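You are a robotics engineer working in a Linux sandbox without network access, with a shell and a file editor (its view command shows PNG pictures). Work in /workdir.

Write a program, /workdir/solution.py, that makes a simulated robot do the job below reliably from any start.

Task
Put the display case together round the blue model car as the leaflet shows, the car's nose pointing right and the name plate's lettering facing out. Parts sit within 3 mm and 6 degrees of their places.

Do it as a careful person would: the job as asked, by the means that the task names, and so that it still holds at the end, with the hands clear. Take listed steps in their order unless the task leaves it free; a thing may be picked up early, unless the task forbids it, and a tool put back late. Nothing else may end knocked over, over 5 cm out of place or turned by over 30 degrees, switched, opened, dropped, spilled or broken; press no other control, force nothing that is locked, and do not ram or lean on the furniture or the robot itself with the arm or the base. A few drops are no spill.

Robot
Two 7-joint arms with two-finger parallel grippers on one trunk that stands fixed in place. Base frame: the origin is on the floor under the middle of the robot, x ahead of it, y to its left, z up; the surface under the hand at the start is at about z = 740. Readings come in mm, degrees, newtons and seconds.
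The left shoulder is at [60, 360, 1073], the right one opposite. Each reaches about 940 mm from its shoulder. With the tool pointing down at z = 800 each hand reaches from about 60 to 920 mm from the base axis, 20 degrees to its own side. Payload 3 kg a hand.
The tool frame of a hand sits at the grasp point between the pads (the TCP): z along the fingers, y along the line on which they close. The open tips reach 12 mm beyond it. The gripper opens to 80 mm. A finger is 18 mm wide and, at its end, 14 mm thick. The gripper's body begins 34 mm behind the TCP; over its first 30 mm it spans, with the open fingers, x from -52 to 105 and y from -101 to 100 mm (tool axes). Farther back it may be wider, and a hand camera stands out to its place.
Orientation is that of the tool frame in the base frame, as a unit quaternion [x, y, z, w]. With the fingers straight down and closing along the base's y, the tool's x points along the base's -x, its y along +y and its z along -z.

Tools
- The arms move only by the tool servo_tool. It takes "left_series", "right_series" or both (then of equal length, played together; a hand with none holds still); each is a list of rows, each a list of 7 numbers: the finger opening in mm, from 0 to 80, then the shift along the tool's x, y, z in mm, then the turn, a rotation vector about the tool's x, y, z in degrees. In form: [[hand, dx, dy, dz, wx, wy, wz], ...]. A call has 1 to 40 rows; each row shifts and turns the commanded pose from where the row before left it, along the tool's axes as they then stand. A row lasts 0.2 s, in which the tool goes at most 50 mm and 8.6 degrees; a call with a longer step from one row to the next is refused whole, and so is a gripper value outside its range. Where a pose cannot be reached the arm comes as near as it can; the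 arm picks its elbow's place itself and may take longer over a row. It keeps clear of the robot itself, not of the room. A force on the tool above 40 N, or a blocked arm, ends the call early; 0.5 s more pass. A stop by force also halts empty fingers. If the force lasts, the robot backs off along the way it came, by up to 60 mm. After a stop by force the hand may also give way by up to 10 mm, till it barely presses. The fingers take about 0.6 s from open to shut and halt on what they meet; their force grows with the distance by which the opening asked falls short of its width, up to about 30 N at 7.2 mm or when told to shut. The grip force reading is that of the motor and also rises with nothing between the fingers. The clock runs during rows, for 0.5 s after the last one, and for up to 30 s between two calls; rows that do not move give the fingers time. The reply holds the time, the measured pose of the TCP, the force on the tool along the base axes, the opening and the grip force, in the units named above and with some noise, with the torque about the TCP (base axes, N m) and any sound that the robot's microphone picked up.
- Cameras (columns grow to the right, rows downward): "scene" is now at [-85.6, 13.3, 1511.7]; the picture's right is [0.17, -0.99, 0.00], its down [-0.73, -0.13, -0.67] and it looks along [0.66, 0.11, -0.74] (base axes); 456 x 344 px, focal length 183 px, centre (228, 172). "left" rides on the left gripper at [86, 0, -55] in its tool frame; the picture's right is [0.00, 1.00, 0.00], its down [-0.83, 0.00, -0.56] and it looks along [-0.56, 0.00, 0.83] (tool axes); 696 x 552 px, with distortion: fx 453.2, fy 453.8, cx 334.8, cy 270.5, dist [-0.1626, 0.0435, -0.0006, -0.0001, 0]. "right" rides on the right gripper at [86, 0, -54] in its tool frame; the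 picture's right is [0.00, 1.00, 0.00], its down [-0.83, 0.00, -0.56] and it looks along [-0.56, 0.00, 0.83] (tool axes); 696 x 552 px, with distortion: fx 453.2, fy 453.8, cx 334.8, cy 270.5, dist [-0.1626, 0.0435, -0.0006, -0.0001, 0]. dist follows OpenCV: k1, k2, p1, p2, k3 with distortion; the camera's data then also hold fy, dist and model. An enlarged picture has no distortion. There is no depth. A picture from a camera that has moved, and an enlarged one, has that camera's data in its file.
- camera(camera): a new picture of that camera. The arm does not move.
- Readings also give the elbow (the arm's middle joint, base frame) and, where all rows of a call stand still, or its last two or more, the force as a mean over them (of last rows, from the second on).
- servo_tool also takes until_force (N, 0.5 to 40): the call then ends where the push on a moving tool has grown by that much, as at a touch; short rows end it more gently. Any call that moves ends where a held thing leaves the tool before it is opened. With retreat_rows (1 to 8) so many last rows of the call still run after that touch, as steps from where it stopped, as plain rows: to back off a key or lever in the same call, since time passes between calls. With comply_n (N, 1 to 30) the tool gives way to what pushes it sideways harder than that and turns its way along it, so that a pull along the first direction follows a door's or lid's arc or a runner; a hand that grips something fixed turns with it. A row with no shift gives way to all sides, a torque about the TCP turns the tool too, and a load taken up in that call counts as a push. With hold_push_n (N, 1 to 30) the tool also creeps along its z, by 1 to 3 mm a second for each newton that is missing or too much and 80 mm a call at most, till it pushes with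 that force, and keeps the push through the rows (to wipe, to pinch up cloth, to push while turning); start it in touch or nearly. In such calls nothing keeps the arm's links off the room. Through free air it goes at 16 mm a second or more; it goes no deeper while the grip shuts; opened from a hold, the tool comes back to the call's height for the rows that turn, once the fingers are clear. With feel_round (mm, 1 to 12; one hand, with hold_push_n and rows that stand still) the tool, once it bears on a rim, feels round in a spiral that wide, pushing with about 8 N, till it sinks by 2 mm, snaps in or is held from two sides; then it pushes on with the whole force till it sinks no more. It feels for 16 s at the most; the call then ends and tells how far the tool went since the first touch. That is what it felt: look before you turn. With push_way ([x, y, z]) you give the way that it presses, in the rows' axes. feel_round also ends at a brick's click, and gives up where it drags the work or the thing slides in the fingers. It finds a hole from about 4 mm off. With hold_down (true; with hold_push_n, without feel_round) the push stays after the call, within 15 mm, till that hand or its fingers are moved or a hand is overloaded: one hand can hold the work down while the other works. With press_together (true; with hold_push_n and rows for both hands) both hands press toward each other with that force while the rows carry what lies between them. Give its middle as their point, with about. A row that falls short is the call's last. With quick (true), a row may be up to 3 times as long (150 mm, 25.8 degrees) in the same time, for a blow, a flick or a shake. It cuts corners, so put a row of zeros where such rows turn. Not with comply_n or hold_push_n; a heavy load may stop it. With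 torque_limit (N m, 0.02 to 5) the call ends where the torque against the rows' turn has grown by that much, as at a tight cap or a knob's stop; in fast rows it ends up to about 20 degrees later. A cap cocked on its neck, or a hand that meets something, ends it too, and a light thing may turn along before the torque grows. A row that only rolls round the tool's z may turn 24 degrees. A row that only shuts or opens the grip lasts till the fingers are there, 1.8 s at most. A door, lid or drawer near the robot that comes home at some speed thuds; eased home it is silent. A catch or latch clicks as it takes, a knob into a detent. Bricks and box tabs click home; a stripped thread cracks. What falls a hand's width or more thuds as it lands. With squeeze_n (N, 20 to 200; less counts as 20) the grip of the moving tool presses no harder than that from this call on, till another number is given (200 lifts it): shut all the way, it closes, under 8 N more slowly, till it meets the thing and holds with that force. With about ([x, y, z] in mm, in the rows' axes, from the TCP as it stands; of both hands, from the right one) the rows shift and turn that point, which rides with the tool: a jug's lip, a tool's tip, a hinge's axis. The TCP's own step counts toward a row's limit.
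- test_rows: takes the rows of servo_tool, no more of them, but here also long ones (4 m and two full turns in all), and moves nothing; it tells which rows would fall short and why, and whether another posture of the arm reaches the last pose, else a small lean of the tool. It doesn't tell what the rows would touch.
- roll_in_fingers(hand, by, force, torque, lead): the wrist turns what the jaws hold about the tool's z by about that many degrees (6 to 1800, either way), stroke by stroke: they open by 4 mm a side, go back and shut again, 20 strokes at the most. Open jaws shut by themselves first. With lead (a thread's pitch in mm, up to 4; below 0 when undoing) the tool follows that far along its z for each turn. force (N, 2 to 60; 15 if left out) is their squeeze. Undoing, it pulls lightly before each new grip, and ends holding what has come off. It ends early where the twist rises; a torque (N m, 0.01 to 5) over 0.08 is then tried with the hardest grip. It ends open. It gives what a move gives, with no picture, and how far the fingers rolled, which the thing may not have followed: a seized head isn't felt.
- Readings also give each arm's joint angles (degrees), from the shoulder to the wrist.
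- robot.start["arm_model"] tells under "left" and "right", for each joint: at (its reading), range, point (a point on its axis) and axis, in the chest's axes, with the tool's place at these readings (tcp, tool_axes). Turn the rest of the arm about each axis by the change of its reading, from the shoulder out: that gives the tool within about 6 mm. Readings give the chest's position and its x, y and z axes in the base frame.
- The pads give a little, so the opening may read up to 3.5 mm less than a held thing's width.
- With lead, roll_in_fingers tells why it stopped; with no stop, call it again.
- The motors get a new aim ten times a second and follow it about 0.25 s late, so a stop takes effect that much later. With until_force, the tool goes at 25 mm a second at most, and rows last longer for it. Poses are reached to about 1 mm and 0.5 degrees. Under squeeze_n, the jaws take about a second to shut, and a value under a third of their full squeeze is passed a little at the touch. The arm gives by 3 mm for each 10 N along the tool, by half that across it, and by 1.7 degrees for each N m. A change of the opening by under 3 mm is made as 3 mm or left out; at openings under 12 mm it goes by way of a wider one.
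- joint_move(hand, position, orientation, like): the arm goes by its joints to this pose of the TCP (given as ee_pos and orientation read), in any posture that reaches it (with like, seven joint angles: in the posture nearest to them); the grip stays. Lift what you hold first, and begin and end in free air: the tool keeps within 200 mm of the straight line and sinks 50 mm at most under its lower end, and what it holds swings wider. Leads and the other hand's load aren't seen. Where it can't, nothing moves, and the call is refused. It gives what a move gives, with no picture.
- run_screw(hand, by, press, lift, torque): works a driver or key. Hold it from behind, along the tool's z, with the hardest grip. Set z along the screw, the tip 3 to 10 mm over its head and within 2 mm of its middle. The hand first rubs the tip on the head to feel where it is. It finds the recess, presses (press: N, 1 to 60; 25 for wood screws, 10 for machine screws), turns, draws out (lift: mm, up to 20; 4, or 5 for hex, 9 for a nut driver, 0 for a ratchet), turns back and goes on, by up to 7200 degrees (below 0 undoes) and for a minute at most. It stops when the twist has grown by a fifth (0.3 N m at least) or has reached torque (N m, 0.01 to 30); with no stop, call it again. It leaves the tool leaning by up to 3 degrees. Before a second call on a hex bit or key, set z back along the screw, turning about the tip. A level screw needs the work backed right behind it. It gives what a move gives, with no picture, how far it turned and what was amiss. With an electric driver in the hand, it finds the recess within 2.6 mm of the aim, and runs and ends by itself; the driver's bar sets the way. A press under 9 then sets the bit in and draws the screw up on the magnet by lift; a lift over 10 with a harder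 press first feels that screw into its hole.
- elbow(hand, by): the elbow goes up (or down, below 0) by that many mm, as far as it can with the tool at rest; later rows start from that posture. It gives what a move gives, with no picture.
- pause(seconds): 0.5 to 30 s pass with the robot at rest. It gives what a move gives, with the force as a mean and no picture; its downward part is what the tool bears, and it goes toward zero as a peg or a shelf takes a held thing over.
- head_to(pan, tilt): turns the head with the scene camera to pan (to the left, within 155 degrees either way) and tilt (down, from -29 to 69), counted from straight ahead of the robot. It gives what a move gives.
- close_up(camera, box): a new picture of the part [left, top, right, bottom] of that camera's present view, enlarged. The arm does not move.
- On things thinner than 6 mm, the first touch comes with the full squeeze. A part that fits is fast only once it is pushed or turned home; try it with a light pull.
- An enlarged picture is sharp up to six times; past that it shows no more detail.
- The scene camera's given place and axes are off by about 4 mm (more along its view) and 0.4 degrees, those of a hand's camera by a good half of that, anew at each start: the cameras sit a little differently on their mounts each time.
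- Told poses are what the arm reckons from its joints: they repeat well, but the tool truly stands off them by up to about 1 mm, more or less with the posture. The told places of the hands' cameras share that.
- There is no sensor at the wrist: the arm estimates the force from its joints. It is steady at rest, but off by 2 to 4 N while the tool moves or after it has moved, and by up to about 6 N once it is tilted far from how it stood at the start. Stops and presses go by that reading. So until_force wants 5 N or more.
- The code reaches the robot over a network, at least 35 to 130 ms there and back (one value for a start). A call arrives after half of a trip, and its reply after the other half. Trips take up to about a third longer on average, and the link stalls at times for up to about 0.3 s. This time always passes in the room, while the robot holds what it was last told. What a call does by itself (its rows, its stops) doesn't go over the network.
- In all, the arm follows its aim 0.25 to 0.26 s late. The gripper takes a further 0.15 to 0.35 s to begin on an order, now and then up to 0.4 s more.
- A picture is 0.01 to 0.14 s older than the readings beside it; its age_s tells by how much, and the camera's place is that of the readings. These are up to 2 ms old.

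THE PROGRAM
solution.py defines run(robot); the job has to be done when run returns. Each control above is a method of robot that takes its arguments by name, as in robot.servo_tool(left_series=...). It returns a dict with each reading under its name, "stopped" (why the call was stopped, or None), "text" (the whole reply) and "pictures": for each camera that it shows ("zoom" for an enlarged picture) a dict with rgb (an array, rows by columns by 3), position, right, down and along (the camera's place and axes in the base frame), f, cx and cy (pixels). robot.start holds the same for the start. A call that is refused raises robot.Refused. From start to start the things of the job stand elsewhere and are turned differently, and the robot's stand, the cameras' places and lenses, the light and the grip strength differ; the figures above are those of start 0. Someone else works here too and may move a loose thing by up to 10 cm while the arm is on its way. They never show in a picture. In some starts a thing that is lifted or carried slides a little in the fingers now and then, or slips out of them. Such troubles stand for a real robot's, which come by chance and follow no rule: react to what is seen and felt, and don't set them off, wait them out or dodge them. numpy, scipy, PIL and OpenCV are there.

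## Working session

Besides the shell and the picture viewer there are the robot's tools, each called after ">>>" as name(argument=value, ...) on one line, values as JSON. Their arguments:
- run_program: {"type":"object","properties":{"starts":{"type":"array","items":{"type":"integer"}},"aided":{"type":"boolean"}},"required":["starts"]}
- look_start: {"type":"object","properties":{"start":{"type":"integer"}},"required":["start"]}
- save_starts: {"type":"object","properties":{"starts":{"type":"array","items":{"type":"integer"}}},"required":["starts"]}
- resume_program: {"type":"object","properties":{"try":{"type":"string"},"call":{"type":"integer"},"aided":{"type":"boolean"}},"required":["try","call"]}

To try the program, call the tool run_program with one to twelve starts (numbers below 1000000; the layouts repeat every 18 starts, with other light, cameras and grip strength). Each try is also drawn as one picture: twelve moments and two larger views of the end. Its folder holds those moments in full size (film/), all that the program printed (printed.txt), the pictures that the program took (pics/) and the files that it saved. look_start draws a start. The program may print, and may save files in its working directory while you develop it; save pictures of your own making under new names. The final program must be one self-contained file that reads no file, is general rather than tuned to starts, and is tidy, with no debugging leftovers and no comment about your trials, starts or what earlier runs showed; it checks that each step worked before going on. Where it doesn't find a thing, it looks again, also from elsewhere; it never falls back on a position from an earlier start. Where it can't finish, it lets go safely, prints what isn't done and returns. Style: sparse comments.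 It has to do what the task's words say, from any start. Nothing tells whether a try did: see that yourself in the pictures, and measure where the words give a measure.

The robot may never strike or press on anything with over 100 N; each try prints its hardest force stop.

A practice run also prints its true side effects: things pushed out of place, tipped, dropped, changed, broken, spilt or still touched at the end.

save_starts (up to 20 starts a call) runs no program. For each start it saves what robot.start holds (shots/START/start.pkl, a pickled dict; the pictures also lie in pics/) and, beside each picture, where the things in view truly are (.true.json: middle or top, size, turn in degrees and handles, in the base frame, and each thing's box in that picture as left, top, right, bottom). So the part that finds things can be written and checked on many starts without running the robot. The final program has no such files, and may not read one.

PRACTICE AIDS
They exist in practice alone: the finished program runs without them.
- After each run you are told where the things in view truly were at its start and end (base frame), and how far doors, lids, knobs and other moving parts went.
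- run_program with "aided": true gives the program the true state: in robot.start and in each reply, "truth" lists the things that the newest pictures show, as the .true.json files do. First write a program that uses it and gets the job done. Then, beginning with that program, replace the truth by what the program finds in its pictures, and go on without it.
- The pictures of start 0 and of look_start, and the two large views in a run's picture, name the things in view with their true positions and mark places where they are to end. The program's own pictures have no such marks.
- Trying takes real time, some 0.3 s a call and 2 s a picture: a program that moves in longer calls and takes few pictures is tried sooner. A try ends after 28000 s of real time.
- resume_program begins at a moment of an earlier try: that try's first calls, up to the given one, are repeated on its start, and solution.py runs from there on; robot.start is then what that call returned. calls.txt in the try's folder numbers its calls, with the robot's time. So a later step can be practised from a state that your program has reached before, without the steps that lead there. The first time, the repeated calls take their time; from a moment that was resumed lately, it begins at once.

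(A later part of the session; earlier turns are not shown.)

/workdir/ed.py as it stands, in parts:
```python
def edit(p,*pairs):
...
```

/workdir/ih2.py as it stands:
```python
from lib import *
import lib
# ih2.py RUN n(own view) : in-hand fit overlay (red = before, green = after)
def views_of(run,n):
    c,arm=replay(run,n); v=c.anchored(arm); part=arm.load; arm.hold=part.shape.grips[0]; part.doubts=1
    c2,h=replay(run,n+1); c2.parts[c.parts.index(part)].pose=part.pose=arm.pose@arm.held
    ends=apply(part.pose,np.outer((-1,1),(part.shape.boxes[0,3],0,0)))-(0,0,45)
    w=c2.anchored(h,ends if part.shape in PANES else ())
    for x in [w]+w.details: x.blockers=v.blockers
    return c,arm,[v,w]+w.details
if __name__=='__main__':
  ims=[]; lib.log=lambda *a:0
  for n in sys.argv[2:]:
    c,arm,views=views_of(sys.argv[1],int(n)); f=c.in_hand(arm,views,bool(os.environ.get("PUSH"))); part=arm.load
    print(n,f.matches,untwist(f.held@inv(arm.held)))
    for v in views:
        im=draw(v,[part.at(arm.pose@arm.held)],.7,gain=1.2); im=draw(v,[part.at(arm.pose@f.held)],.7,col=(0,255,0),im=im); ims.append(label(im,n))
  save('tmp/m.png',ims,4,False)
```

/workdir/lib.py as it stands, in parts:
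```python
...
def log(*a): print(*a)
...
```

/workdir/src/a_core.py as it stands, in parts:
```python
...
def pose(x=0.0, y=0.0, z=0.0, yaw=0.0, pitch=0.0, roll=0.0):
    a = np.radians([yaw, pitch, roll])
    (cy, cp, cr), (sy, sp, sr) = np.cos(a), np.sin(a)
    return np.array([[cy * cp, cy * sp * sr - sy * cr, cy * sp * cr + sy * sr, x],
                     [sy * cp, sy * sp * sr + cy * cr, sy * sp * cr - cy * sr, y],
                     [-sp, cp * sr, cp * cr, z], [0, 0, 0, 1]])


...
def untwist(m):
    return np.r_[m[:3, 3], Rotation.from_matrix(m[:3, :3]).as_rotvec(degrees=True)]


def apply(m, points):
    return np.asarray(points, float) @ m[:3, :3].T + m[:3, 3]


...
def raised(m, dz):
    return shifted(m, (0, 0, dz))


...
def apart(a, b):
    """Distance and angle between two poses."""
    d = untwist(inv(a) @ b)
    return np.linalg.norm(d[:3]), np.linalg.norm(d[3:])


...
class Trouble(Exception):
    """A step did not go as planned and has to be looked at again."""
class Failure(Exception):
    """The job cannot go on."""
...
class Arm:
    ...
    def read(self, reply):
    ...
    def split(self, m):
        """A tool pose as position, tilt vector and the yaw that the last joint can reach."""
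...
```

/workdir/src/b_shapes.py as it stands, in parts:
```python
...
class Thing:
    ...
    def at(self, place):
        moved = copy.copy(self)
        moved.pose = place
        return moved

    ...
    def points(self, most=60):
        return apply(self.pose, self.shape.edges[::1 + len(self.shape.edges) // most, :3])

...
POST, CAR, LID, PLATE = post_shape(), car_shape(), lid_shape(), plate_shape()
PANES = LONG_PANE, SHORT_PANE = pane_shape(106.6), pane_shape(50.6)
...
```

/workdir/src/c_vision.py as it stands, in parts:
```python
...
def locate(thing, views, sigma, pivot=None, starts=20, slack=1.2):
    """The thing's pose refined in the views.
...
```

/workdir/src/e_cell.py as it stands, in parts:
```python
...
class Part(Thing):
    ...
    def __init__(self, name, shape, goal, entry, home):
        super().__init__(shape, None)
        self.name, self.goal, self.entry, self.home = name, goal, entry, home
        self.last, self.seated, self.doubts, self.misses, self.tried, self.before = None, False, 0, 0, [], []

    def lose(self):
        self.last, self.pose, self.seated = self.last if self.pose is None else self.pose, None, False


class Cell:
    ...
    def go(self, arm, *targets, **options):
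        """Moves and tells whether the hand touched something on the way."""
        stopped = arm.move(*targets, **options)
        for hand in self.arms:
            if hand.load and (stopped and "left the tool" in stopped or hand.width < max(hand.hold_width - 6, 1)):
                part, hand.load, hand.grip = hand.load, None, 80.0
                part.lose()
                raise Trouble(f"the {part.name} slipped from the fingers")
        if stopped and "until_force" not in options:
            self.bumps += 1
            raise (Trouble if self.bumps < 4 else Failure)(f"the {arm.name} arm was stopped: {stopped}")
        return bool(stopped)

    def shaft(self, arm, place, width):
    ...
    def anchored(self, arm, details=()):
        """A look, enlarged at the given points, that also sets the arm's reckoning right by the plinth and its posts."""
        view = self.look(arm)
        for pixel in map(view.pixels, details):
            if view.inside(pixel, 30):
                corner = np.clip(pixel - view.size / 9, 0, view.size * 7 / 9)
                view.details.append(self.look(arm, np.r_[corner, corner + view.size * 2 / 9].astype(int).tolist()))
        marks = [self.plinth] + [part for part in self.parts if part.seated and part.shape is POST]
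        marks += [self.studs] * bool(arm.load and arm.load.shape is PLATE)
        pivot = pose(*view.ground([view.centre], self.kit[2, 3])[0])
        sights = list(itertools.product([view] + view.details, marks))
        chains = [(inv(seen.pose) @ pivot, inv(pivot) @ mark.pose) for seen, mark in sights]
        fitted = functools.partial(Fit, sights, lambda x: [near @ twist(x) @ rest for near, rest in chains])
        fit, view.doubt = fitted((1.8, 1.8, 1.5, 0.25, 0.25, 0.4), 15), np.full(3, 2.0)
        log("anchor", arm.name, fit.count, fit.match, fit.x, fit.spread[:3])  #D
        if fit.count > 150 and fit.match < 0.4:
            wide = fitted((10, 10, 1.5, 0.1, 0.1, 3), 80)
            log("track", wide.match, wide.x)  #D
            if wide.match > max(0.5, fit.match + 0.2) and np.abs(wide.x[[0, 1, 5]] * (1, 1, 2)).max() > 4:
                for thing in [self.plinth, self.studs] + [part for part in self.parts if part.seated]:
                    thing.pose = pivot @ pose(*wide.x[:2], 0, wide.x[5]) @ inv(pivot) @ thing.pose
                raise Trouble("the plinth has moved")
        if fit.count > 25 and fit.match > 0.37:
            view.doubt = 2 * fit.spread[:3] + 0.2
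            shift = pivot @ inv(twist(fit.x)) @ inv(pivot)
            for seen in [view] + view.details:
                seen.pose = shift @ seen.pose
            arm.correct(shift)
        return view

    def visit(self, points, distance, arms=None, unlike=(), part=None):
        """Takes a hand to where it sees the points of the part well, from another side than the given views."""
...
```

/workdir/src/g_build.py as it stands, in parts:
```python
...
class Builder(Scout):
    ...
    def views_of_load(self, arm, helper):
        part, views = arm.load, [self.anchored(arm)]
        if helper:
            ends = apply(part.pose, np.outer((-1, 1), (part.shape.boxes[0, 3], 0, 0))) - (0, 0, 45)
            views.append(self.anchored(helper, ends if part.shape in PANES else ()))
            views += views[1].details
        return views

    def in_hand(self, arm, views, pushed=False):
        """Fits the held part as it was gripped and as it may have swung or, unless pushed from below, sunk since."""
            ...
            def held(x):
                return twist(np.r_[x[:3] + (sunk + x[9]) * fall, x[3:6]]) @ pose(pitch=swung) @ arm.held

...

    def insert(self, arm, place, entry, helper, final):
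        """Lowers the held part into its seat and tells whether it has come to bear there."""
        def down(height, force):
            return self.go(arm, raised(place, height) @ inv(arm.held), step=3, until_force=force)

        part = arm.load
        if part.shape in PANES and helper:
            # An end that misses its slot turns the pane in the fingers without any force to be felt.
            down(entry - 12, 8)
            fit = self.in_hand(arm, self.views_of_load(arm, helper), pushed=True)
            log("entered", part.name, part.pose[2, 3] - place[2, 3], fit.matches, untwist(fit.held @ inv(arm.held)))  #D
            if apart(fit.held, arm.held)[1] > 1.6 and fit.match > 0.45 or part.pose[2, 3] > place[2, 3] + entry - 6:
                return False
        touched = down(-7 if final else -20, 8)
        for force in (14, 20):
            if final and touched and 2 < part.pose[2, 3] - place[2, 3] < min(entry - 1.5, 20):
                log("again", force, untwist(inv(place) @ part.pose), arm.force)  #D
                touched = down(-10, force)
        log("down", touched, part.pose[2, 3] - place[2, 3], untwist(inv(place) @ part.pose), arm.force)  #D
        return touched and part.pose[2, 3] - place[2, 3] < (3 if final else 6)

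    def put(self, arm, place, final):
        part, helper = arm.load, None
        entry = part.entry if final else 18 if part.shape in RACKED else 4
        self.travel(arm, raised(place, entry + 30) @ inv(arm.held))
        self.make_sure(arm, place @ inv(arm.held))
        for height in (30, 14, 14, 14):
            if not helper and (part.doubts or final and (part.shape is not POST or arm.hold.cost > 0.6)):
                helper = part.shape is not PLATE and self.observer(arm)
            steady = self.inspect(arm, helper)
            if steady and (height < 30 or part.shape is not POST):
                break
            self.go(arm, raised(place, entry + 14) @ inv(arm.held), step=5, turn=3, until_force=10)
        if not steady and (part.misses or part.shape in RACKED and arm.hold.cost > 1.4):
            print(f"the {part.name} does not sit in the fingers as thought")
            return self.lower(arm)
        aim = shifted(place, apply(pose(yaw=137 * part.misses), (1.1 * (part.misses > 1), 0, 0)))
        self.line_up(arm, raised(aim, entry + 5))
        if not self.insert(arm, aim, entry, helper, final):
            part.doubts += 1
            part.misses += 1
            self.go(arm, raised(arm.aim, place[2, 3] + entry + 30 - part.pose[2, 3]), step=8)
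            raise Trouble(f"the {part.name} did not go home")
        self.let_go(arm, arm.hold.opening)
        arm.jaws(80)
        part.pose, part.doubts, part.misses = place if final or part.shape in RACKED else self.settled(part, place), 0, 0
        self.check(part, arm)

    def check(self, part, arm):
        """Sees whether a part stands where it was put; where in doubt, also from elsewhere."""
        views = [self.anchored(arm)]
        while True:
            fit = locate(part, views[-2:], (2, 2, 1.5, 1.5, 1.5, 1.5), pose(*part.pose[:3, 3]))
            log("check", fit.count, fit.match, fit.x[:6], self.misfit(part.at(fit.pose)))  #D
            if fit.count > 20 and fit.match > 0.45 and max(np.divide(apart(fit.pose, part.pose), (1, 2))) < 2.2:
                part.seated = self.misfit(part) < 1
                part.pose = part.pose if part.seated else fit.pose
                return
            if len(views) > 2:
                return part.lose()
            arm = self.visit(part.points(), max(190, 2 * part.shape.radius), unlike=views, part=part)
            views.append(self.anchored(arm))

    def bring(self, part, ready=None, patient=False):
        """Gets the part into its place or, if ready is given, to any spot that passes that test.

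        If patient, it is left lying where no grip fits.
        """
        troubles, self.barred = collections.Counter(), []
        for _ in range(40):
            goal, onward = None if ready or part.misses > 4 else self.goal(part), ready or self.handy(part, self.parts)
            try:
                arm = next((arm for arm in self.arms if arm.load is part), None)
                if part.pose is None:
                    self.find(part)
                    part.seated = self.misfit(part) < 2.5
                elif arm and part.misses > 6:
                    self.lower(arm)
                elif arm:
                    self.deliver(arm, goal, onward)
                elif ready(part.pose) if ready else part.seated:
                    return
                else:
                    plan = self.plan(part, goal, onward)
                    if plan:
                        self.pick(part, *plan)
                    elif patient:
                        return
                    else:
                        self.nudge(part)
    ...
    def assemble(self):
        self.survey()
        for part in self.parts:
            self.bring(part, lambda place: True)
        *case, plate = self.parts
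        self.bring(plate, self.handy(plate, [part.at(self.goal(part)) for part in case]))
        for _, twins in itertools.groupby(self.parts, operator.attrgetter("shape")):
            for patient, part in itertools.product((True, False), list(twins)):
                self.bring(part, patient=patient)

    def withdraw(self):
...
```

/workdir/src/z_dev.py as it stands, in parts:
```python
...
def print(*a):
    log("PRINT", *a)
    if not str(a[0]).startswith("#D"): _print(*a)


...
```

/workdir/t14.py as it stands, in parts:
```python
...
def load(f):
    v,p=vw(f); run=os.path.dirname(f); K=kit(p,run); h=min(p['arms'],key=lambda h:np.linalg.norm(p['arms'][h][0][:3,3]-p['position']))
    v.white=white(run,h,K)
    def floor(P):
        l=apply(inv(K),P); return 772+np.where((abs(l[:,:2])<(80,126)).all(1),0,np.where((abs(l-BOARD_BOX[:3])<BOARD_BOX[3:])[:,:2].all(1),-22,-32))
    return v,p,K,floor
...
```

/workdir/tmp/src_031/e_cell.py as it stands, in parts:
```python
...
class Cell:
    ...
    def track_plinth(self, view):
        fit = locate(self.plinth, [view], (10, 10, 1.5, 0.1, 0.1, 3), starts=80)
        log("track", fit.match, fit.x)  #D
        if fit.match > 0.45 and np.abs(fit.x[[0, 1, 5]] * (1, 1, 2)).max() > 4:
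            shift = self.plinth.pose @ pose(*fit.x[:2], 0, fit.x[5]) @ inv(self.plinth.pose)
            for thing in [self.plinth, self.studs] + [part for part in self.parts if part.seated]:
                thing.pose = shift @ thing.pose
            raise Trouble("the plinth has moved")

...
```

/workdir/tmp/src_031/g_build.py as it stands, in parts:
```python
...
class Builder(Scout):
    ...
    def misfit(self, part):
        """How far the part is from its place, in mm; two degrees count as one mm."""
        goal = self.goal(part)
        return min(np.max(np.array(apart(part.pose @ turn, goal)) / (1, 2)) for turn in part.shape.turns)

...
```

View /workdir/tmp/m.png

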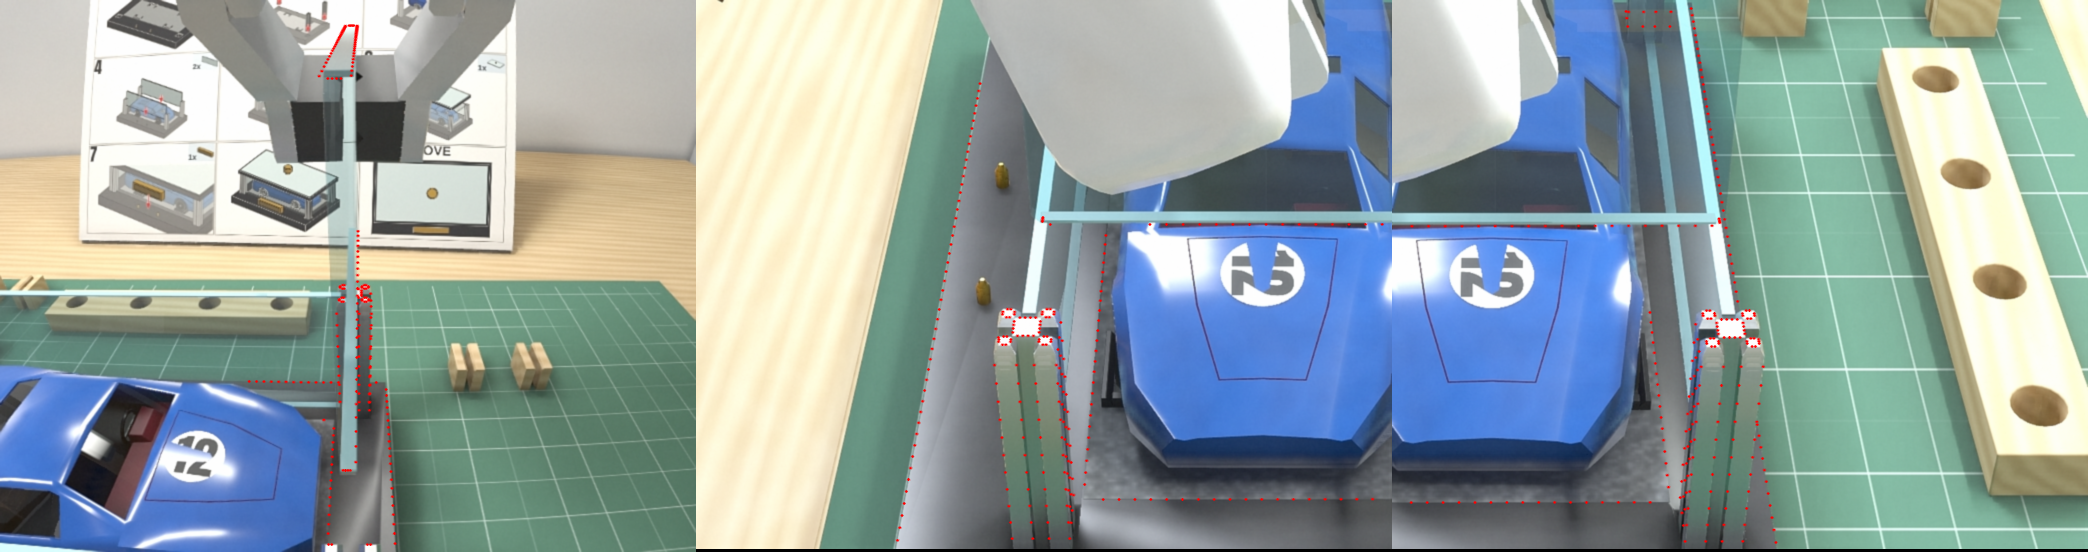

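```bash
cd /workdir; grep -h " again " runs/04[4-9]*/log.txt | cut -c1-120 | head -20; cat > t44.py <<'E'
from lib import *
import lib,re
from ih2 import views_of
lib.log=lambda *a:0
def splay(c,part,views):
    out=[]
    for post in sorted(c.parts[:4],key=part.gap)[:2]:
        foot=post.pose[:3,3]-(0,0,30)
        f=locate(post,views,(0.3,0.3,0.2,2,2,0.5),pose(*foot),slack=0.01)
        out.append((apply(f.pose@inv(post.pose),foot+(0,0,73)),foot,f.match,f.count))
    return np.linalg.norm(out[0][0]-out[1][0])-np.linalg.norm(out[0][1]-out[1][1]),[(round(o[2],2),o[3]) for o in out]
for f in sorted(glob.glob('runs/04[6-9]*/log.txt'))[int(sys.argv[1])::2]:
    run=f.split('/')[1]; L=open(f).read().split('\n')
    for i,l in enumerate(L):
        if ' entered ' in l:
            j=max(k for k in range(i) if ' inspect ' in L[k]); r=[]
            for n in (int(L[j-2].split()[1][1:]),int(L[i-2].split()[1][1:])):
                try:
                    c,arm,views=views_of(run,n); s,m=splay(c,arm.load,views[1:]); r.append('%5.1f'%s)
                except Exception as e: r.append('err'); m=''
            print(run,n,l.split()[3],*r,[ (float(a),b) for a,b in m],L[i+1].split()[2:5],flush=True)
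E
python t44.py 0 > tmp/a.txt 2>&1 & python t44.py 1 > tmp/b.txt 2>&1; wait; sort tmp/a.txt tmp/b.txt | cut -c1-120 | sed 's/_start/ /; s/[][(),'"'"']//g'
```

```text
 251 #19 again 14 [-0.31 0.73 14.92 0.06 0.19 0.26] [ 0.3 -0.3 -0.8]
 358 #41 again 14 [ 0. 0.85 31.29 0.32 -1.2 0.1 ] [-1.2 -1.1 1. ]
 359 #41 again 20 [ 0.51 0.09 31.29 -0.08 -0.96 0.11] [-0.3 -0.8 0. ]
 560 #41 again 14 [ 0.63 0.23 66.68 0.02 -0.7 -0.05] [0.5 1. 2. ]
 562 #41 again 20 [-0.54 0.4 64.94 -0.01 -0.38 -0.21] [-0.5 0.1 -0.2]
 462 #100 again 14 [-0.23 0.05 14.76 -0.03 -0.16 -0.49] [ 1.3 1.1 -2.5]
 463 #100 again 20 [ 0.11 -0.22 11.86 0.09 0.2 -0.47] [0.1 2.3 1.3]
 792 #168 again 14 [ 0.05 0.17 3.06 -0.5 -0.8 -0.22] [ 1. -0.8 1.5]
 794 #168 again 20 [-0.89 0.43 2.86 0.17 0.03 -0.11] [ 0.5 -0.4 -0.8]
 883 #183 again 14 [-0.14 0.56 3.38 -0.04 -0.08 -0.23] [-1.2 -1.9 -0.8]
 884 #183 again 20 [-0.09 0.39 3.18 0.06 0.27 -0.11] [-1.6 -1.2 -1.6]
 961 #198 again 14 [-0.82 1.01 3.24 -0.03 -0.2 -0.37] [-2.3 -2.4 -1.1]
 963 #198 again 20 [-1.09 0.52 3.25 0.09 -0.2 -0.25] [-1.7 -2.9 -0.8]
 981 #202 again 14 [-0.88 0.74 3.77 -0.18 -0.42 -0.22] [-0.5 0. -1. ]
 983 #202 again 20 [-0.35 0.53 3.57 0.14 0.16 0.02] [ 1.3 -1.9 -2.2]
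1005 #206 again 14 [ 0.02 -0.05 3.72 -0.07 -0.41 -0.17] [-1.2 -2.2 -2.7]
1006 #206 again 20 [-0.04 0.99 3.42 0.14 0.16 -0.02] [ 0.1 -1. -0.7]
1030 #210 again 14 [ 0.11 0.35 3.31 -0.15 -0.25 0.17] [-1.2 -1.7 0.6]
1032 #210 again 20 [-0.33 0.72 3. -0.16 -0.09 -0.27] [-1.5 -1. 0. ]
1053 #214 again 14 [-0.71 0.71 3.64 -0.21 -0.34 -0.16] [ 0.2 -1.8 0.1]
049 48 102 short  -0.0  -0.1 0.57 232 0.65 232 down True -0.04
049 48 60 long  -0.1   0.2 0.77 254 0.64 76 down True -0.01
049 48 74 long  -0.0   0.2 0.74 254 0.59 76 down True -0.22
049 48 88 short  -0.1  -0.1 0.63 250 0.68 250 down True -0.57
049 49 104 short  -0.1  -0.0 0.53 234 0.61 234 down True -0.42
049 49 62 long  -0.1   0.1 0.82 254 0.69 72 down True -0.12
049 49 76 long  -0.2   0.0 0.73 252 0.72 30 down True -0.17
049 49 90 short  -0.0   0.1 0.65 250 0.65 250 down True -0.18
049 50 106 long   0.0  -0.0 0.74 248 0.72 250 down True -0.67
049 50 120 short  -0.1   0.1 0.71 248 0.77 134 down True -0.15
049 50 134 short  -0.1   0.0 0.69 232 0.68 236 down True -0.51
049 50 92 long  -0.0   0.2 0.88 254 0.78 65 down True -0.46
049 51 103 short  -0.1  -0.0 0.73 252 0.77 116 down True 0.39
049 51 117 short  -0.0   0.0 0.66 244 0.35 12 down True -0.03
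049 51 75 long  -0.1   0.1 0.76 34 0.67 252 down True -0.41
049 51 89 long  -0.2   0.4 0.6 252 0.62 30 down True -0.98
049 52 102 long  -0.1   0.5 0.67 250 0.66 250 down True -1.03
049 52 116 short  -0.3   0.0 0.58 248 0.64 248 down True 0.23
049 52 130 short  -0.1  -0.1 0.49 234 0.59 234 down True -0.81
049 52 88 long  -0.1   0.3 0.69 62 0.76 254 down True -0.08
049 53 107 short  -0.1  -0.0 0.58 234 0.61 232 down True -0.73
049 53 65 long  -0.1  -0.0 0.84 254 0.78 52 down True -0.76
049 53 79 long  -0.1  -0.1 0.76 248 0.77 248 down True 1.26
049 53 93 short  -0.2  -0.1 0.69 250 0.71 252 down True -1.15
049 54 107 short  -0.1  -0.1 0.59 236 0.68 236 down True -0.76
049 54 65 long  -0.1   0.2 0.87 254 0.78 62 down True -1.42
049 54 79 long  -0.0   1.5 0.73 248 0.74 248 down True -0.17
049 54 93 short  -0.2   0.2 0.7 250 0.74 250 down True -0.96
049 55 107 short  -0.1  -0.0 0.58 238 0.68 234 down True -0.44
049 55 65 long   0.0   0.0 0.76 250 0.73 250 down True -0.73
049 55 79 long  -0.0  -0.0 0.75 250 0.76 248 down True -0.18
049 55 93 short  -0.1   0.4 0.69 250 0.76 248 down True 0.22
049 56 113 short  -0.2   0.2 0.7 248 0.77 162 down True -0.24
049 56 127 short  -0.1   0.0 0.58 23 0.66 244 down True 0.13
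049 56 85 long  -0.1   0.1 0.76 52 0.88 254 down True -0.50
049 56 99 long   0.0   0.5 0.72 248 0.72 248 down True -0.32
049 57 109 short   0.1  -0.0 0.57 234 0.61 232 down True 0.30
049 57 67 long  -0.2   0.1 0.71 82 0.81 254 down True 0.22
049 57 81 long  -0.2  -0.1 0.76 44 0.73 252 down True -0.23
049 57 95 short  -0.1  -0.1 0.64 252 0.68 250 down True 0.01
049 58 131 short  -0.1  -0.1 0.57 234 0.71 234 down True -0.56
049 58 157 short  -0.8  -1.2 0.66 246 0.11 248 down True -0.25
049 58 69 long  -0.1   0.1 0.75 76 0.84 254 down True -0.63
049 58 83 long  -0.1   0.3 0.7 88 0.84 254 down True -0.85
049 58 97 short  -0.1   2.9 0.71 248 0.75 118 again 14 -0.23
049 59 111 long   0.1   2.8 0.71 250 0.74 250 PRINT the long
049 59 123 long   0.0   0.3 0.69 250 0.74 250 down True 0.05
049 59 137 short  -0.2  -0.1 0.7 252 0.74 134 down True 0.09
049 59 151 short  -0.1  -0.1 0.67 238 0.69 230 down True -0.62
049 59 97 long  -0.1   0.0 0.86 254 0.81 64 down True -0.79
```

```bash
cd /workdir; grep -n "spread\|\.doubt\b" src/*.py | cut -c1-170; cat src/f_find.py | sed -n 75,170p
```

```text
src/b_shapes.py:71:        """Points spread over the faces of the main box, each with its normal times its share of the area."""
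src/c_vision.py:120:        self.match, self.least, self.count, self.spread, self.matches = 0.0, 0.0, 0, self.sigma, np.zeros(len(sights))
src/c_vision.py:167:        self.spread = np.sqrt(np.diag(np.linalg.inv(normal[best]))) * self.sigma
src/e_cell.py:198:        fit, view.doubt = fitted((1.8, 1.8, 1.5, 0.25, 0.25, 0.4), 15), np.full(3, 2.0)
src/e_cell.py:199:        log("anchor", arm.name, fit.count, fit.match, fit.x, fit.spread[:3])  #D
src/e_cell.py:208:            view.doubt = 2 * fit.spread[:3] + 0.2
src/g_build.py:365:                      np.r_[along, 0.5, 1.2, sway, slack, sway, views[0].doubt, 2 * slack], 10)

    def trace(self, part):
        """What has changed since the pictures that were taken before the part was handled, or None."""
        views, others = [], [other for other in self.parts if other is not part]
        for arm, place, earlier, poses in sorted(part.before, key=lambda e: not self.in_picture(e, part.last))[:3]:
            with contextlib.suppress(Trouble):
                self.park(arm.other)
                self.travel(arm, place)
                view = self.anchored(arm).since(earlier, self.kit[2, 3] - 10)
                view.old = part.at(poses[part])
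                view.moved = [other.at(m) for other in others for m in (other.pose, poses[other])
                              if m is not None and other.pose is not poses[other]]
                views.append(view)
        solid = [self.plinth, self.holders] + [other for other in others if other.pose is not None and other.shape.opaque]
        return Trace(views, solid, self.floor) if views else None

    def misfit(self, part):
        """How far the part is from its place, in mm; two degrees count as one mm."""
        goal = self.goal(part)
        return min(np.max(np.array(apart(part.pose @ turn, goal)) / (1, 2)) for turn in part.shape.turns)

    def possible(self, part):
        """Whether the part would rest on something there and not be where something else is."""
        others = [other for other in self.parts if other.pose is not None and other is not part.original]
        gap = min(part.gap(thing) for thing in [*self.solid, *others])
        beneath = min((part.at(raised(part.pose, 10)).gap(other) for other in others if other.shape is CAR), default=0)
        return self.misfit(part) < 2.5 or (
            min(gap, beneath) > -4 - part.shape.radius / 20 and min(gap, part.gap(self.holders)) < 8
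            and part.gap(self.leaflet) > -15
            and all(other.covers(part.points(), 4 if other.shape in PANES else 1.5).mean() < 0.6 for other in others))

    def recognise(self, part, views, guesses=(), trace=None):
        """The pose that fits the views best and is possible at all, or None."""
        search = Search(views[-1], part.shape)
        best = (0.0, None)
        near = [locate(part.model(guess), views, (8, 8, 8, 10, 5, 5), starts=60).pose for guess in guesses]
        for guess in [*guesses, *near, *search.candidates(self.floor)]:
            free = locate(part.model(guess), views, (4, 4, 4, 3, 3, 3), starts=10)
            fits = [(free, 0.0)] + [(locate(part.model(flat), views, (3, 3, 0.8, 0.1, 0.1, 3), pose(*flat[:3, 3]), 10), 0.06)
                                    for flat in self.laid_flat(part, free.pose, views[-1])]
            for fit, bonus in fits:
                paint, change = search.painted(fit.pose[None])[0], trace.support(fit.pose) if trace else 0
                score = fit.match + 0.15 * paint + 0.4 * change + bonus
                shown = (fit.matches[-1] > 0.4 and paint > 0.2 and change > -0.15
                         or part.shape in PANES and fit.match > 0.3 and change > 0.3)
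                if fit.count > 25 and shown and score > best[0] and self.possible(part.at(fit.pose)):
                    best = (score, fit.pose)
                    note = (fit.matches, paint, change, bonus)  #D
        log("recognise", part.name, *((note, untwist(inv(self.kit) @ best[1])) if best[0] else ()))  #D
        return best[1] if best[0] > 0.55 else None

    def confirm(self, part, guesses, trace, far=None):
        """Looks closely at where the part seems to be, and takes its pose once two looks in a row agree."""
        views, last = ([far], guesses[0]) if far else ([], None)
        for _ in range(4):
            arm = self.visit(part.at(guesses[0]).points(), max(190, 2 * part.shape.radius), unlike=views, part=part)
            views.append(self.anchored(arm))
            changes = trace.views if part.shape in PANES and not far else []
            place = self.recognise(part, changes + views[-2:], guesses, trace)
            if place is None and (far or len(views) > 2):
                break
            agreed = place is not None and last is not None and len(distinct([place, last], part.shape, (20, 25))) < 2
            guesses, last = (guesses, last) if place is None else ([place], place)
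            if agreed and part.shape is PLATE:
                ways = [place @ turn for turn in LONG_PANE.turns]
                evidence = np.array([plate_evidence(views[bool(far):], way) for way in ways])
                place, agreed = ways[evidence.argmax()], np.diff(np.sort(evidence))[-1] >= 1
                log("evidence", evidence)  #D
            if agreed:
                part.pose = place
                verdict(self, part)  #D
                return True
        return False

    def find(self, part):
        """Looks for what has changed, then where the part was last, then over the whole bench."""
        trace = self.trace(part)
        for guess in trace.guesses[:2] if trace else ():
            log("trace", part.name, trace.support(guess), untwist(inv(self.kit) @ guess))  #D
            rolls = (0, 30, 60) if part.shape is POST else (0,)
            with contextlib.suppress(Trouble):
                if trace.support(guess) > 0.1 and self.confirm(part, [guess @ pose(yaw=roll) for roll in rolls], trace):
                    return
        last = apply(inv(self.kit), part.last[:3, 3]) if part.last is not None else part.home[:3, 3]
        tiles = sorted(grid((-110, 70), np.arange(-500, 501, 200), (0,)), key=lambda p: np.linalg.norm(p - last))
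        guesses, far = [place for place in [part.last] + part.tried[-1:] if place is not None], []
        for i, (x, y, _) in enumerate([last, last] + tiles + tiles):
            area = apply(self.kit, grid(x + np.linspace(-110, 110, 5), y + np.linspace(-110, 110, 5), (BOARD,)))
            # The second time round, the earlier pictures are no longer trusted.
            trace = trace if i < 2 + len(tiles) else None
            with contextlib.suppress(Trouble):
                far = [self.anchored(self.visit(area, 340, unlike=far if i == 1 or i > 13 else ()))]
                place = self.recognise(part, far, guesses, trace)
                if place is not None and self.confirm(part, [place], trace, far[0]):
                    return
        raise Failure(f"the {part.name} was not found")
```

```bash
cd /workdir; python - <<'E'
from ed import edit
edit('c_vision.py',
 ("self.match, self.least, self.count, self.spread, self.matches = 0.0, 0.0, 0, self.sigma, np.zeros(len(sights))",
  "self.match, self.least, self.count, self.matches = 0.0, 0.0, 0, np.zeros(len(sights))\n        self.covariance = np.diag(self.sigma ** 2)"),
 ("self.spread = np.sqrt(np.diag(np.linalg.inv(normal[best]))) * self.sigma",
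  "self.covariance = np.linalg.inv(normal[best]) * np.outer(self.sigma, self.sigma)"))
edit('e_cell.py',
 ("        self.last, self.seated, self.doubts, self.misses, self.tried, self.before = None, False, 0, 0, [], []\n",
  "        self.seated, self.shaken, self.doubts, self.misses = False, False, 0, 0\n        self.last, self.tried, self.before = None, [], []\n"),
 ("""            self.bumps += 1
            raise (Trouble if self.bumps < 4 else Failure)(f"the {arm.name} arm was stopped: {stopped}")
        return bool(stopped)
""","""            raise self.bump(f"the {arm.name} arm was stopped: {stopped}")
        return bool(stopped)

    def bump(self, reason):
        self.bumps += 1
        return Trouble(reason) if self.bumps < 5 else Failure(reason)
"""),
 ("fit.x, fit.spread[:3])","fit.x)"),
 ("""                raise Trouble("the plinth has moved")""","""                for part in self.parts:
                    part.shaken = part.seated
                raise self.bump("the plinth has moved")"""),
 ("            view.doubt = 2 * fit.spread[:3] + 0.2\n",
  "            at_hand = np.r_[np.eye(3), np.radians(np.cross(np.eye(3), arm.pose[:3, 3] - pivot[:3, 3]))]\n            view.doubt = 2 * np.sqrt(np.diag(at_hand.T @ fit.covariance @ at_hand)) + 0.2\n"))
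edit('g_build.py',
 (("    def insert(self","    def put(self"),'''    def splay(self, pane, views):
        """How far the tops of the two posts beside the pane have gone apart."""
        feet, tops = [], []
        for post in sorted((part for part in self.parts if part.seated and part.shape is POST), key=pane.gap)[:2]:
            feet.append(post.pose[:3, 3] - (0, 0, 30))
            fit = locate(post, views, (0.3, 0.3, 0.2, 2, 2, 0.5), pose(*feet[-1]), slack=0.01)
            tops.append(apply(fit.pose @ inv(post.pose), feet[-1] + (0, 0, 73)))
        return np.linalg.norm(np.diff(tops, axis=0)) - np.linalg.norm(np.diff(feet, axis=0))

    def insert(self, arm, place, entry, helper, final):
        """Lowers the held part into its seat and tells whether it has come to bear there."""
        def down(height, force):
            return self.go(arm, raised(place, height) @ inv(arm.held), step=3, until_force=force)

        part = arm.load
        if part.shape in PANES and helper:
            # An end that misses its slot turns the pane in the fingers or tilts the post, with no force to be felt.
            down(entry - 12, 8)
            views = self.views_of_load(arm, helper)
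            fit = self.in_hand(arm, views, pushed=True)
            log("entered", part.name, part.pose[2, 3] - place[2, 3], fit.matches, untwist(fit.held @ inv(arm.held)), self.splay(part, views[1:]))  #D
            if (apart(fit.held, arm.held)[1] > 1.6 and fit.match > 0.45 or part.pose[2, 3] > place[2, 3] + entry - 6
                    or final and self.splay(part, views[1:]) > 2.2):
                return False
        touched = down(-7 if final else -20, 8)
        for force in (14, 20):
            if final and touched and part.shape not in PANES and 2 < part.pose[2, 3] - place[2, 3] < entry - 1.5:
                log("again", force, untwist(inv(place) @ part.pose), arm.force)  #D
                touched = down(-10, force)
        log("down", touched, part.pose[2, 3] - place[2, 3], untwist(inv(place) @ part.pose), arm.force)  #D
        return touched and part.pose[2, 3] - place[2, 3] < (3 if final else 6)

'''),
 (("    def check(self","    def bring(self"),'''    def check(self, part, arm=None):
        """Sees whether a part stands where it was put; where in doubt, also from elsewhere."""
        views, part.shaken = [], False
        while len(views) < 3:
            if views or not arm:
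                arm = self.visit(part.points(), max(190, 2 * part.shape.radius), unlike=views, part=part)
            views.append(self.anchored(arm))
            fit = locate(part, views[-2:], (2, 2, 1.5, 1.5, 1.5, 1.5), pose(*part.pose[:3, 3]))
            log("check", fit.count, fit.match, fit.x[:6], self.misfit(part.at(fit.pose)))  #D
            if fit.count > 20 and fit.match > 0.45 and max(np.divide(apart(fit.pose, part.pose), (1, 2))) < 2.2:
                part.seated = self.misfit(part) < 1
                part.pose = part.pose if part.seated else fit.pose
                return
        part.lose()

'''),
 ("""                elif ready(part.pose) if ready else part.seated:
""","""                elif part.shaken:
                    self.check(part)
                elif ready(part.pose) if ready else part.seated:
"""),
 ("""        for _, twins in itertools.groupby(self.parts, operator.attrgetter("shape")):
            for patient, part in itertools.product((True, False), list(twins)):
                self.bring(part, patient=patient)
""","""        while left := [part for part in self.parts if part.shaken or not part.seated]:
            twins = [part for part in left if part.shape is left[0].shape]
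            for patient, part in itertools.product((True, False), twins):
                self.bring(part, patient=patient)
"""))
E
cat ed.py; python --version; grep -n "seated" src/*.py | cut -c1-150
```

```text
def edit(p,*pairs):
    p='/workdir/src/'+p; s=open(p).read()
    for a,b in pairs:
        if isinstance(a,tuple):
            i=s.index(a[0]); j=s.index(a[1],i) if a[1] else len(s); s=s[:i]+b+s[j:]
        else:
            assert a in s,(p,a); s=s.replace(a,b)
    open(p,'w').write(s)
Python 3.13.15
src/e_cell.py:12:        self.seated, self.shaken, self.doubts, self.misses = False, False, 0, 0
src/e_cell.py:16:        self.last, self.pose, self.seated = self.last if self.pose is None else self.pose, None, False
src/e_cell.py:196:        marks = [self.plinth] + [part for part in self.parts if part.seated and part.shape is POST]
src/e_cell.py:208:                for thing in [self.plinth, self.studs] + [part for part in self.parts if part.seated]:
src/e_cell.py:211:                    part.shaken = part.seated
src/g_build.py:157:                    if other.shape in (CAR, LID, PLATE) and not other.seated and other is not arm.other.load:
src/g_build.py:178:        part.seated = False
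src/g_build.py:433:        for post in sorted((part for part in self.parts if part.seated and part.shape is POST), key=pane.gap)[:2]:
src/g_build.py:499:                part.seated = self.misfit(part) < 1
src/g_build.py:500:                part.pose = part.pose if part.seated else fit.pose
src/g_build.py:516:                    part.seated = self.misfit(part) < 2.5
src/g_build.py:523:                elif ready(part.pose) if ready else part.seated:
src/g_build.py:553:        while left := [part for part in self.parts if part.shaken or not part.seated]:
src/g_build.py:609:    left = [part.name for part in builder.parts if not part.seated]
src/z_dev.py:20:             parts=[(p.pose, p.seated) for p in cell.parts])
```

```bash
cd /workdir; python - <<'E'
from ed import edit
edit('g_build.py',("                part.seated = self.misfit(part) < 1\n","                part.seated = part.seated or self.misfit(part) < 1\n"))
E
cat > t45.py <<'E'
from lib import *
import lib,re
from ih2 import views_of
lib.log=lambda *a:0
def arrs(l): return [np.array(a.split(),float) for a in re.findall(r'\[([^\[\]]*)\]',l)]
for f in sorted(glob.glob('runs/049*/log.txt'))[int(sys.argv[1])::2]:
    run=f.split('/')[1]; L=open(f).read().split('\n')
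    for i,l in enumerate(L):
        if ' entered ' in l:
            j=max(k for k in range(i) if ' inspect ' in L[k]); n=int(L[j-2].split()[1][1:])
            c,arm,views=views_of(run,n); arm.load.doubts=0; fit=c.in_hand(arm,views); old=arrs(L[j])
            d=fit.x[6:9]-old[2]; dh=untwist(fit.held@inv(arm.held))-old[1]
            if abs(d).max()>0.35 or abs(dh).max()>0.35: print(run,n,l.split()[3],views[0].doubt,fit.x[6:9],d,dh,fit.matches,flush=True)
E
python t45.py 0 > tmp/a.txt 2>&1 & python t45.py 1 > tmp/b.txt 2>&1; wait; sort tmp/a.txt tmp/b.txt | cut -c1-190
```

```text
049_start48 56 long [1.14 1.7  0.98] [ 0.45 -0.96  0.76] [ 0.42 -0.41  0.36] [-0.11  0.05  0.89 -0.07 -0.07 -0.04] [0.62 0.56 0.77 0.86]
049_start49 58 long [1.08 1.6  0.98] [ 0.32 -1.68  0.53] [ 0.26 -0.58 -0.  ] [-0.36  0.    0.36 -0.04 -0.    0.01] [0.6  0.68 0.8  0.85]
049_start49 72 long [1.23 1.63 0.87] [ 0.06 -1.47  0.42] [ 0.04 -0.8   0.06] [-0.05  0.    0.1  -0.02 -0.   -0.  ] [0.64 0.76 0.95 0.76]
049_start50 102 long [1.07 1.52 0.88] [0.75 0.45 0.58] [0.5  0.15 0.05] [ 0.15  0.03  0.32 -0.06  0.01  0.01] [0.57 0.63 0.71 0.68]
049_start51 85 long [1.18 1.79 0.9 ] [ 0.94 -1.05  0.68] [ 0.8  -0.3   0.41] [-0.03  0.02  1.14 -0.04  0.04  0.06] [0.81 0.63 0.62 0.79]
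049_start53 61 long [1.07 1.73 1.11] [1.23 1.22 1.59] [1.05 0.86 0.98] [ 0.09  0.03  2.62  0.13  0.13 -0.09] [0.91 0.69 0.82 0.96]
049_start54 61 long [1.06 1.62 1.09] [0.98 0.03 1.17] [ 0.59 -0.03 -0.02] [-0.05  0.04  0.83  0.08 -0.03  0.01] [0.92 0.69 0.79 0.92]
049_start54 75 long [1.1  1.53 0.85] [ 0.55 -0.01  0.33] [ 0.47 -0.01  0.04] [-0.    0.04  0.4   0.02 -0.01  0.01] [0.76 0.65 0.73 0.89]
049_start55 75 long [1.21 1.57 0.86] [0.4  0.2  0.27] [ 0.43 -0.14  0.14] [ 0.24  0.04  0.39 -0.09 -0.03 -0.05] [0.69 0.63 0.76 0.65]
049_start56 81 long [1.05 1.57 0.98] [0.42 0.82 0.55] [ 0.31  0.37 -0.03] [-0.13 -0.01  0.36  0.06 -0.01 -0.  ] [0.77 0.69 0.74 0.97]
049_start56 95 long [1.08 1.54 0.89] [ 0.64 -0.4   0.56] [ 0.51 -0.39  0.09] [ 0.22  0.02  0.45 -0.01  0.04  0.04] [0.66 0.61 0.68 0.67]
049_start57 63 long [1.15 1.62 0.98] [0.69 0.56 0.76] [0.44 0.01 0.06] [ 0.28  0.05  0.51 -0.11 -0.02 -0.02] [0.7  0.72 0.8  0.88]
049_start58 65 long [1.09 1.63 0.98] [0.54 0.73 0.48] [0.35 0.08 0.01] [ 0.31  0.03  0.45 -0.06 -0.03 -0.02] [0.75 0.79 0.83 0.87]
049_start58 93 short [0.99 1.1  1.19] [0.42 1.48 2.05] [-0.17 -0.81  0.66] [ 0.    0.   -0.02 -0.   -0.02  0.01] [0.57 0.52 0.74 0.95]
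049_start59 107 long [1.31 1.8  0.9 ] [ 0.48 -0.75  0.69] [ 0.33 -0.8   0.02] [ 0.3   0.01  0.2  -0.04 -0.    0.  ] [0.67 0.61 0.68 0.58]
049_start59 133 short [0.72 0.72 1.19] [-0.17 -0.1   0.66] [ 0.56 -0.18  0.11] [ 0.03  0.   -0.05  0.   -0.04  0.01] [0.57 0.77 0.86 0.89]
049_start59 93 long [1.13 1.61 1.  ] [ 0.94 -0.08  0.57] [ 0.61  0.19 -0.13] [ 0.24 -0.03  0.63  0.12 -0.02  0.01] [0.79 0.69 0.77 0.97]
```

```bash
cd /workdir; python - <<'E'
from ed import edit
edit('c_vision.py',
 ("self.match, self.least, self.count, self.matches = 0.0, 0.0, 0, np.zeros(len(sights))\n        self.covariance = np.diag(self.sigma ** 2)",
  "self.match, self.least, self.count, self.spread, self.matches = 0.0, 0.0, 0, self.sigma, np.zeros(len(sights))"),
 ("self.covariance = np.linalg.inv(normal[best]) * np.outer(self.sigma, self.sigma)",
  "self.spread = np.sqrt(np.diag(np.linalg.inv(normal[best]))) * self.sigma"))
edit('e_cell.py',("fit.match, fit.x)  #D","fit.match, fit.x, fit.spread[:3])  #D"),
 (("            at_hand = ","            shift = pivot"),"            view.doubt = 2 * fit.spread[:3] + 0.2\n"))
E
sed -n 1,75p src/c_vision.py; sed -n '/^class Shape/,/^def hand_shape/p' src/b_shapes.py
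```

```text
# ---------------------------------------------------------------- vision

FAR = 1e4


class View:
    def __init__(self, picture, mount=np.eye(4)):
        self.rgb = cv2.GaussianBlur(np.asarray(picture["rgb"], np.float32), (0, 0), 0.6)
        u, _, vt = np.linalg.svd(np.array([picture["right"], picture["down"], picture["along"]], float).T)
        self.told = np.eye(4)
        self.told[:3, :3], self.told[:3, 3] = u @ vt, picture["position"]
        self.pose = self.told @ mount
        self.size = np.array(self.rgb.shape[1::-1])
        self.focal = np.array([picture["f"], picture.get("fy") or picture["f"]], float)
        self.centre = np.array([picture["cx"], picture["cy"]], float) - 0.5
        self.dist = np.array(picture["dist"] if picture.get("dist") is not None else np.zeros(5), float)
        self.hands, self.blockers, self.details, self.white = [], [], [], np.ones(3, np.float32)

    def project(self, local):
        """Pixels of points given in the camera's frame."""
        x, y = np.moveaxis(local[..., :2] / np.maximum(local[..., 2:], 1e-3), -1, 0)
        k1, k2, p1, p2, k3 = self.dist
        r2 = np.minimum(x * x + y * y, 2.0)
        g = 1 + r2 * (k1 + r2 * (k2 + r2 * k3))
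        bent = [x * g + 2 * p1 * x * y + p2 * (r2 + 2 * x * x), y * g + p1 * (r2 + 2 * y * y) + 2 * p2 * x * y]
        return np.stack(bent, -1) * self.focal + self.centre

    def pixels(self, points):
        return self.project(apply(inv(self.pose), points))

    def rays(self, pixels):
        flat = (np.asarray(pixels, float) - self.centre) / self.focal
        flat = cv2.undistortPoints(flat.reshape(-1, 1, 2), np.eye(3), self.dist).reshape(-1, 2)
        return unit(np.c_[flat, np.ones(len(flat))]) @ self.pose[:3, :3].T

    def ground(self, pixels, z):
        rays = self.rays(pixels)
        return self.pose[:3, 3] + rays * (z - self.pose[2, 3]) / rays[:, 2:]

    def inside(self, pixels, border=4):
        return ((pixels > border) & (pixels < self.size - 1 - border)).all(-1)

    def shows(self, points, own=None):
        """Which points are in plain sight; own is the thing that they belong to, where it is now."""
        seen = self.inside(self.pixels(points))
        others = [thing for thing in self.blockers if not own or thing.original is not own.original]
        for thing in self.hands + others + [own] * bool(own):
            if thing.pose is not None:
                boxes = thing.shape.core if thing is own else thing.shape.cover
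                seen &= thing.pierced(self.pose[:3, 3], points - self.pose[:3, 3], boxes) > 1
        return seen

    def sample(self, pixels, image=None):
        image = self.rgb if image is None else image
        flat = pixels.reshape(-1, pixels.shape[-2], 2).astype(np.float32)
        values = cv2.remap(image, flat, None, cv2.INTER_LINEAR, borderMode=cv2.BORDER_REPLICATE)
        return values.reshape(pixels.shape[:-1] + image.shape[2:])

    def lattice(self, step):
        return np.stack(np.meshgrid(*(np.arange(step / 2, n, step) - 0.5 for n in self.size)), -1)

    def enlarged(self, image, how=cv2.INTER_LINEAR):
        return cv2.resize(image.astype(np.float32), tuple(self.size.tolist()), interpolation=how)

    def depths(self, things, step=2):
        """For each pixel, how far off the nearest of the things is."""
        pixels = self.lattice(step)
        rays, depth = self.rays(pixels), np.full(pixels.size // 2, FAR)
        for thing in things:
            for boxes in thing.shape.boxes[:, None]:
                depth = np.minimum(depth, thing.pierced(self.pose[:3, 3], rays, boxes))
        return self.enlarged(depth.reshape(pixels.shape[:2]), cv2.INTER_NEAREST)

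class Shape:
    """boxes bound the shape and core hides its own edges; an opaque one hides all behind its boxes.

    turns leave it looking the same, rough is how far its edges may be off, and sure is the match that shows it is there.
    """

    def __init__(self, boxes, edges=(), core=None, paint=None, rests=(), turns=(np.eye(4),), grips=(), opaque=False,
                 rough=0.15, sure=0.42):
        self.boxes = np.array(boxes)
        self.core = self.boxes if core is None else np.array(core).reshape(-1, 6)
        self.cover = self.boxes if opaque else self.core
        self.edges = np.vstack(edges) if len(edges) else None
        self.paint, self.rests, self.turns, self.opaque, self.rough, self.sure = paint, rests, turns, opaque, rough, sure
        self.grips = sorted(grips, key=lambda grip: grip.cost)
        self.corners = (self.boxes[:, None, :3] + self.boxes[:, None, 3:] * CORNERS).reshape(-1, 3)
        self.radius = np.linalg.norm(self.corners, axis=1).max()
        self.fallen = self

    def skin(self, count):
        """Points spread over the faces of the main box, each with its normal times its share of the area."""
        middle, half = self.boxes[0].reshape(2, 3)
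        areas, faces = 4 * half.prod() / half, []
        counts = np.ceil(2 * half / np.sqrt(areas.sum() / count)).astype(int)
        for axis, side in itertools.product(range(3), (-1, 1)):
            spans = [np.linspace(-1, 1, 2 * n + 1)[1::2] for n in counts]
            spans[axis] = [side]
            points = grid(*spans) * half + middle
            faces.append(np.c_[points, np.tile(np.eye(3)[axis] * side * areas[axis] / len(points), (len(points), 1))])
        return np.vstack(faces)

    def levelled(self, place):
        """The nearest attitudes to that of the place in which the shape can rest on level ground."""
        ups = {tuple(np.round(turn[:3, :3] @ rest[2, :3])) for rest in self.rests for turn in self.turns}
        for up in sorted((place[:3, :3] @ up for up in ups), key=lambda up: -up[2])[:2]:
            if up[2] > 0.5:
                tilt = np.degrees(np.arccos(min(up[2], 1)))
                yield twist(np.r_[0, 0, 0, unit(np.cross(up, (0, 0, 1))) * tilt]) @ shifted(place, -place[:3, 3])


class Thing:
    def __init__(self, shape, place):
        self.shape, self.pose, self.original = shape, place, self

    def at(self, place):
        moved = copy.copy(self)
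        moved.pose = place
        return moved

    def model(self, place):
        """The thing at that place, with the edges that show there."""
        moved = self.at(place)
        moved.shape = self.shape if place[2, 2] ** 2 > 0.99 else self.shape.fallen
        return moved

    def points(self, most=60):
        return apply(self.pose, self.shape.edges[::1 + len(self.shape.edges) // most, :3])

    def heights(self):
        z = apply(self.pose, self.shape.corners)[:, 2]
        return z.min(), z.max()

    def gap(self, other):
        """Clearance between two things, negative where they overlap."""
        m = inv(other.pose) @ self.pose
        far = np.linalg.norm(m[:3, 3]) - self.shape.radius - other.shape.radius
        if far > 40:
            return far
        turned = m[:3, :3].T
        axes = np.vstack([np.eye(3), turned, (turned @ SKEW).reshape(9, 3)])
        axes = unit(axes[np.linalg.norm(axes, axis=1) > 1e-3]).T
        a, b = self.shape.boxes, other.shape.boxes
        between = (apply(m, a[:, :3]) @ axes)[:, None] - b[:, :3] @ axes
        return (abs(between) - (a[:, 3:] @ abs(turned @ axes))[:, None] - b[:, 3:] @ abs(axes)).max(2).min()

    def covers(self, points, slack):
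        """Which points lie in the thing or within slack of it."""
        boxes = self.shape.boxes
        return (abs(apply(inv(self.pose), points)[:, None] - boxes[:, :3]) < boxes[:, 3:] + slack).all(2).any(1)

    def pierced(self, starts, rays, boxes):
        """Where along each ray it first meets one of the boxes."""
        m = inv(self.pose)
        rays = (rays @ m[:3, :3].T)[..., None, :] + 1e-9
        middle = (boxes[:, :3] - apply(m, starts)[..., None, :]) / rays
        half = np.maximum(boxes[:, 3:] - 0.25, 0.01) / abs(rays)
        enter, leave = (middle - half).max(-1), (middle + half).min(-1)
        return np.where((enter < leave) & (enter > 0), enter, np.inf).min(-1, initial=np.inf)


SKEW = np.cross(np.eye(3)[:, None], np.eye(3))
# A grip is the tool's pose in the part's frame. The part turns by skew about the tool's x as the
# fingers shut, and the tips feel up to sink deeper for the ground.
Grip = collections.namedtuple("Grip", "pose width opening cost skew sink", defaults=(0, 0))


@functools.lru_cache(None)
def hand_shape(width):
```

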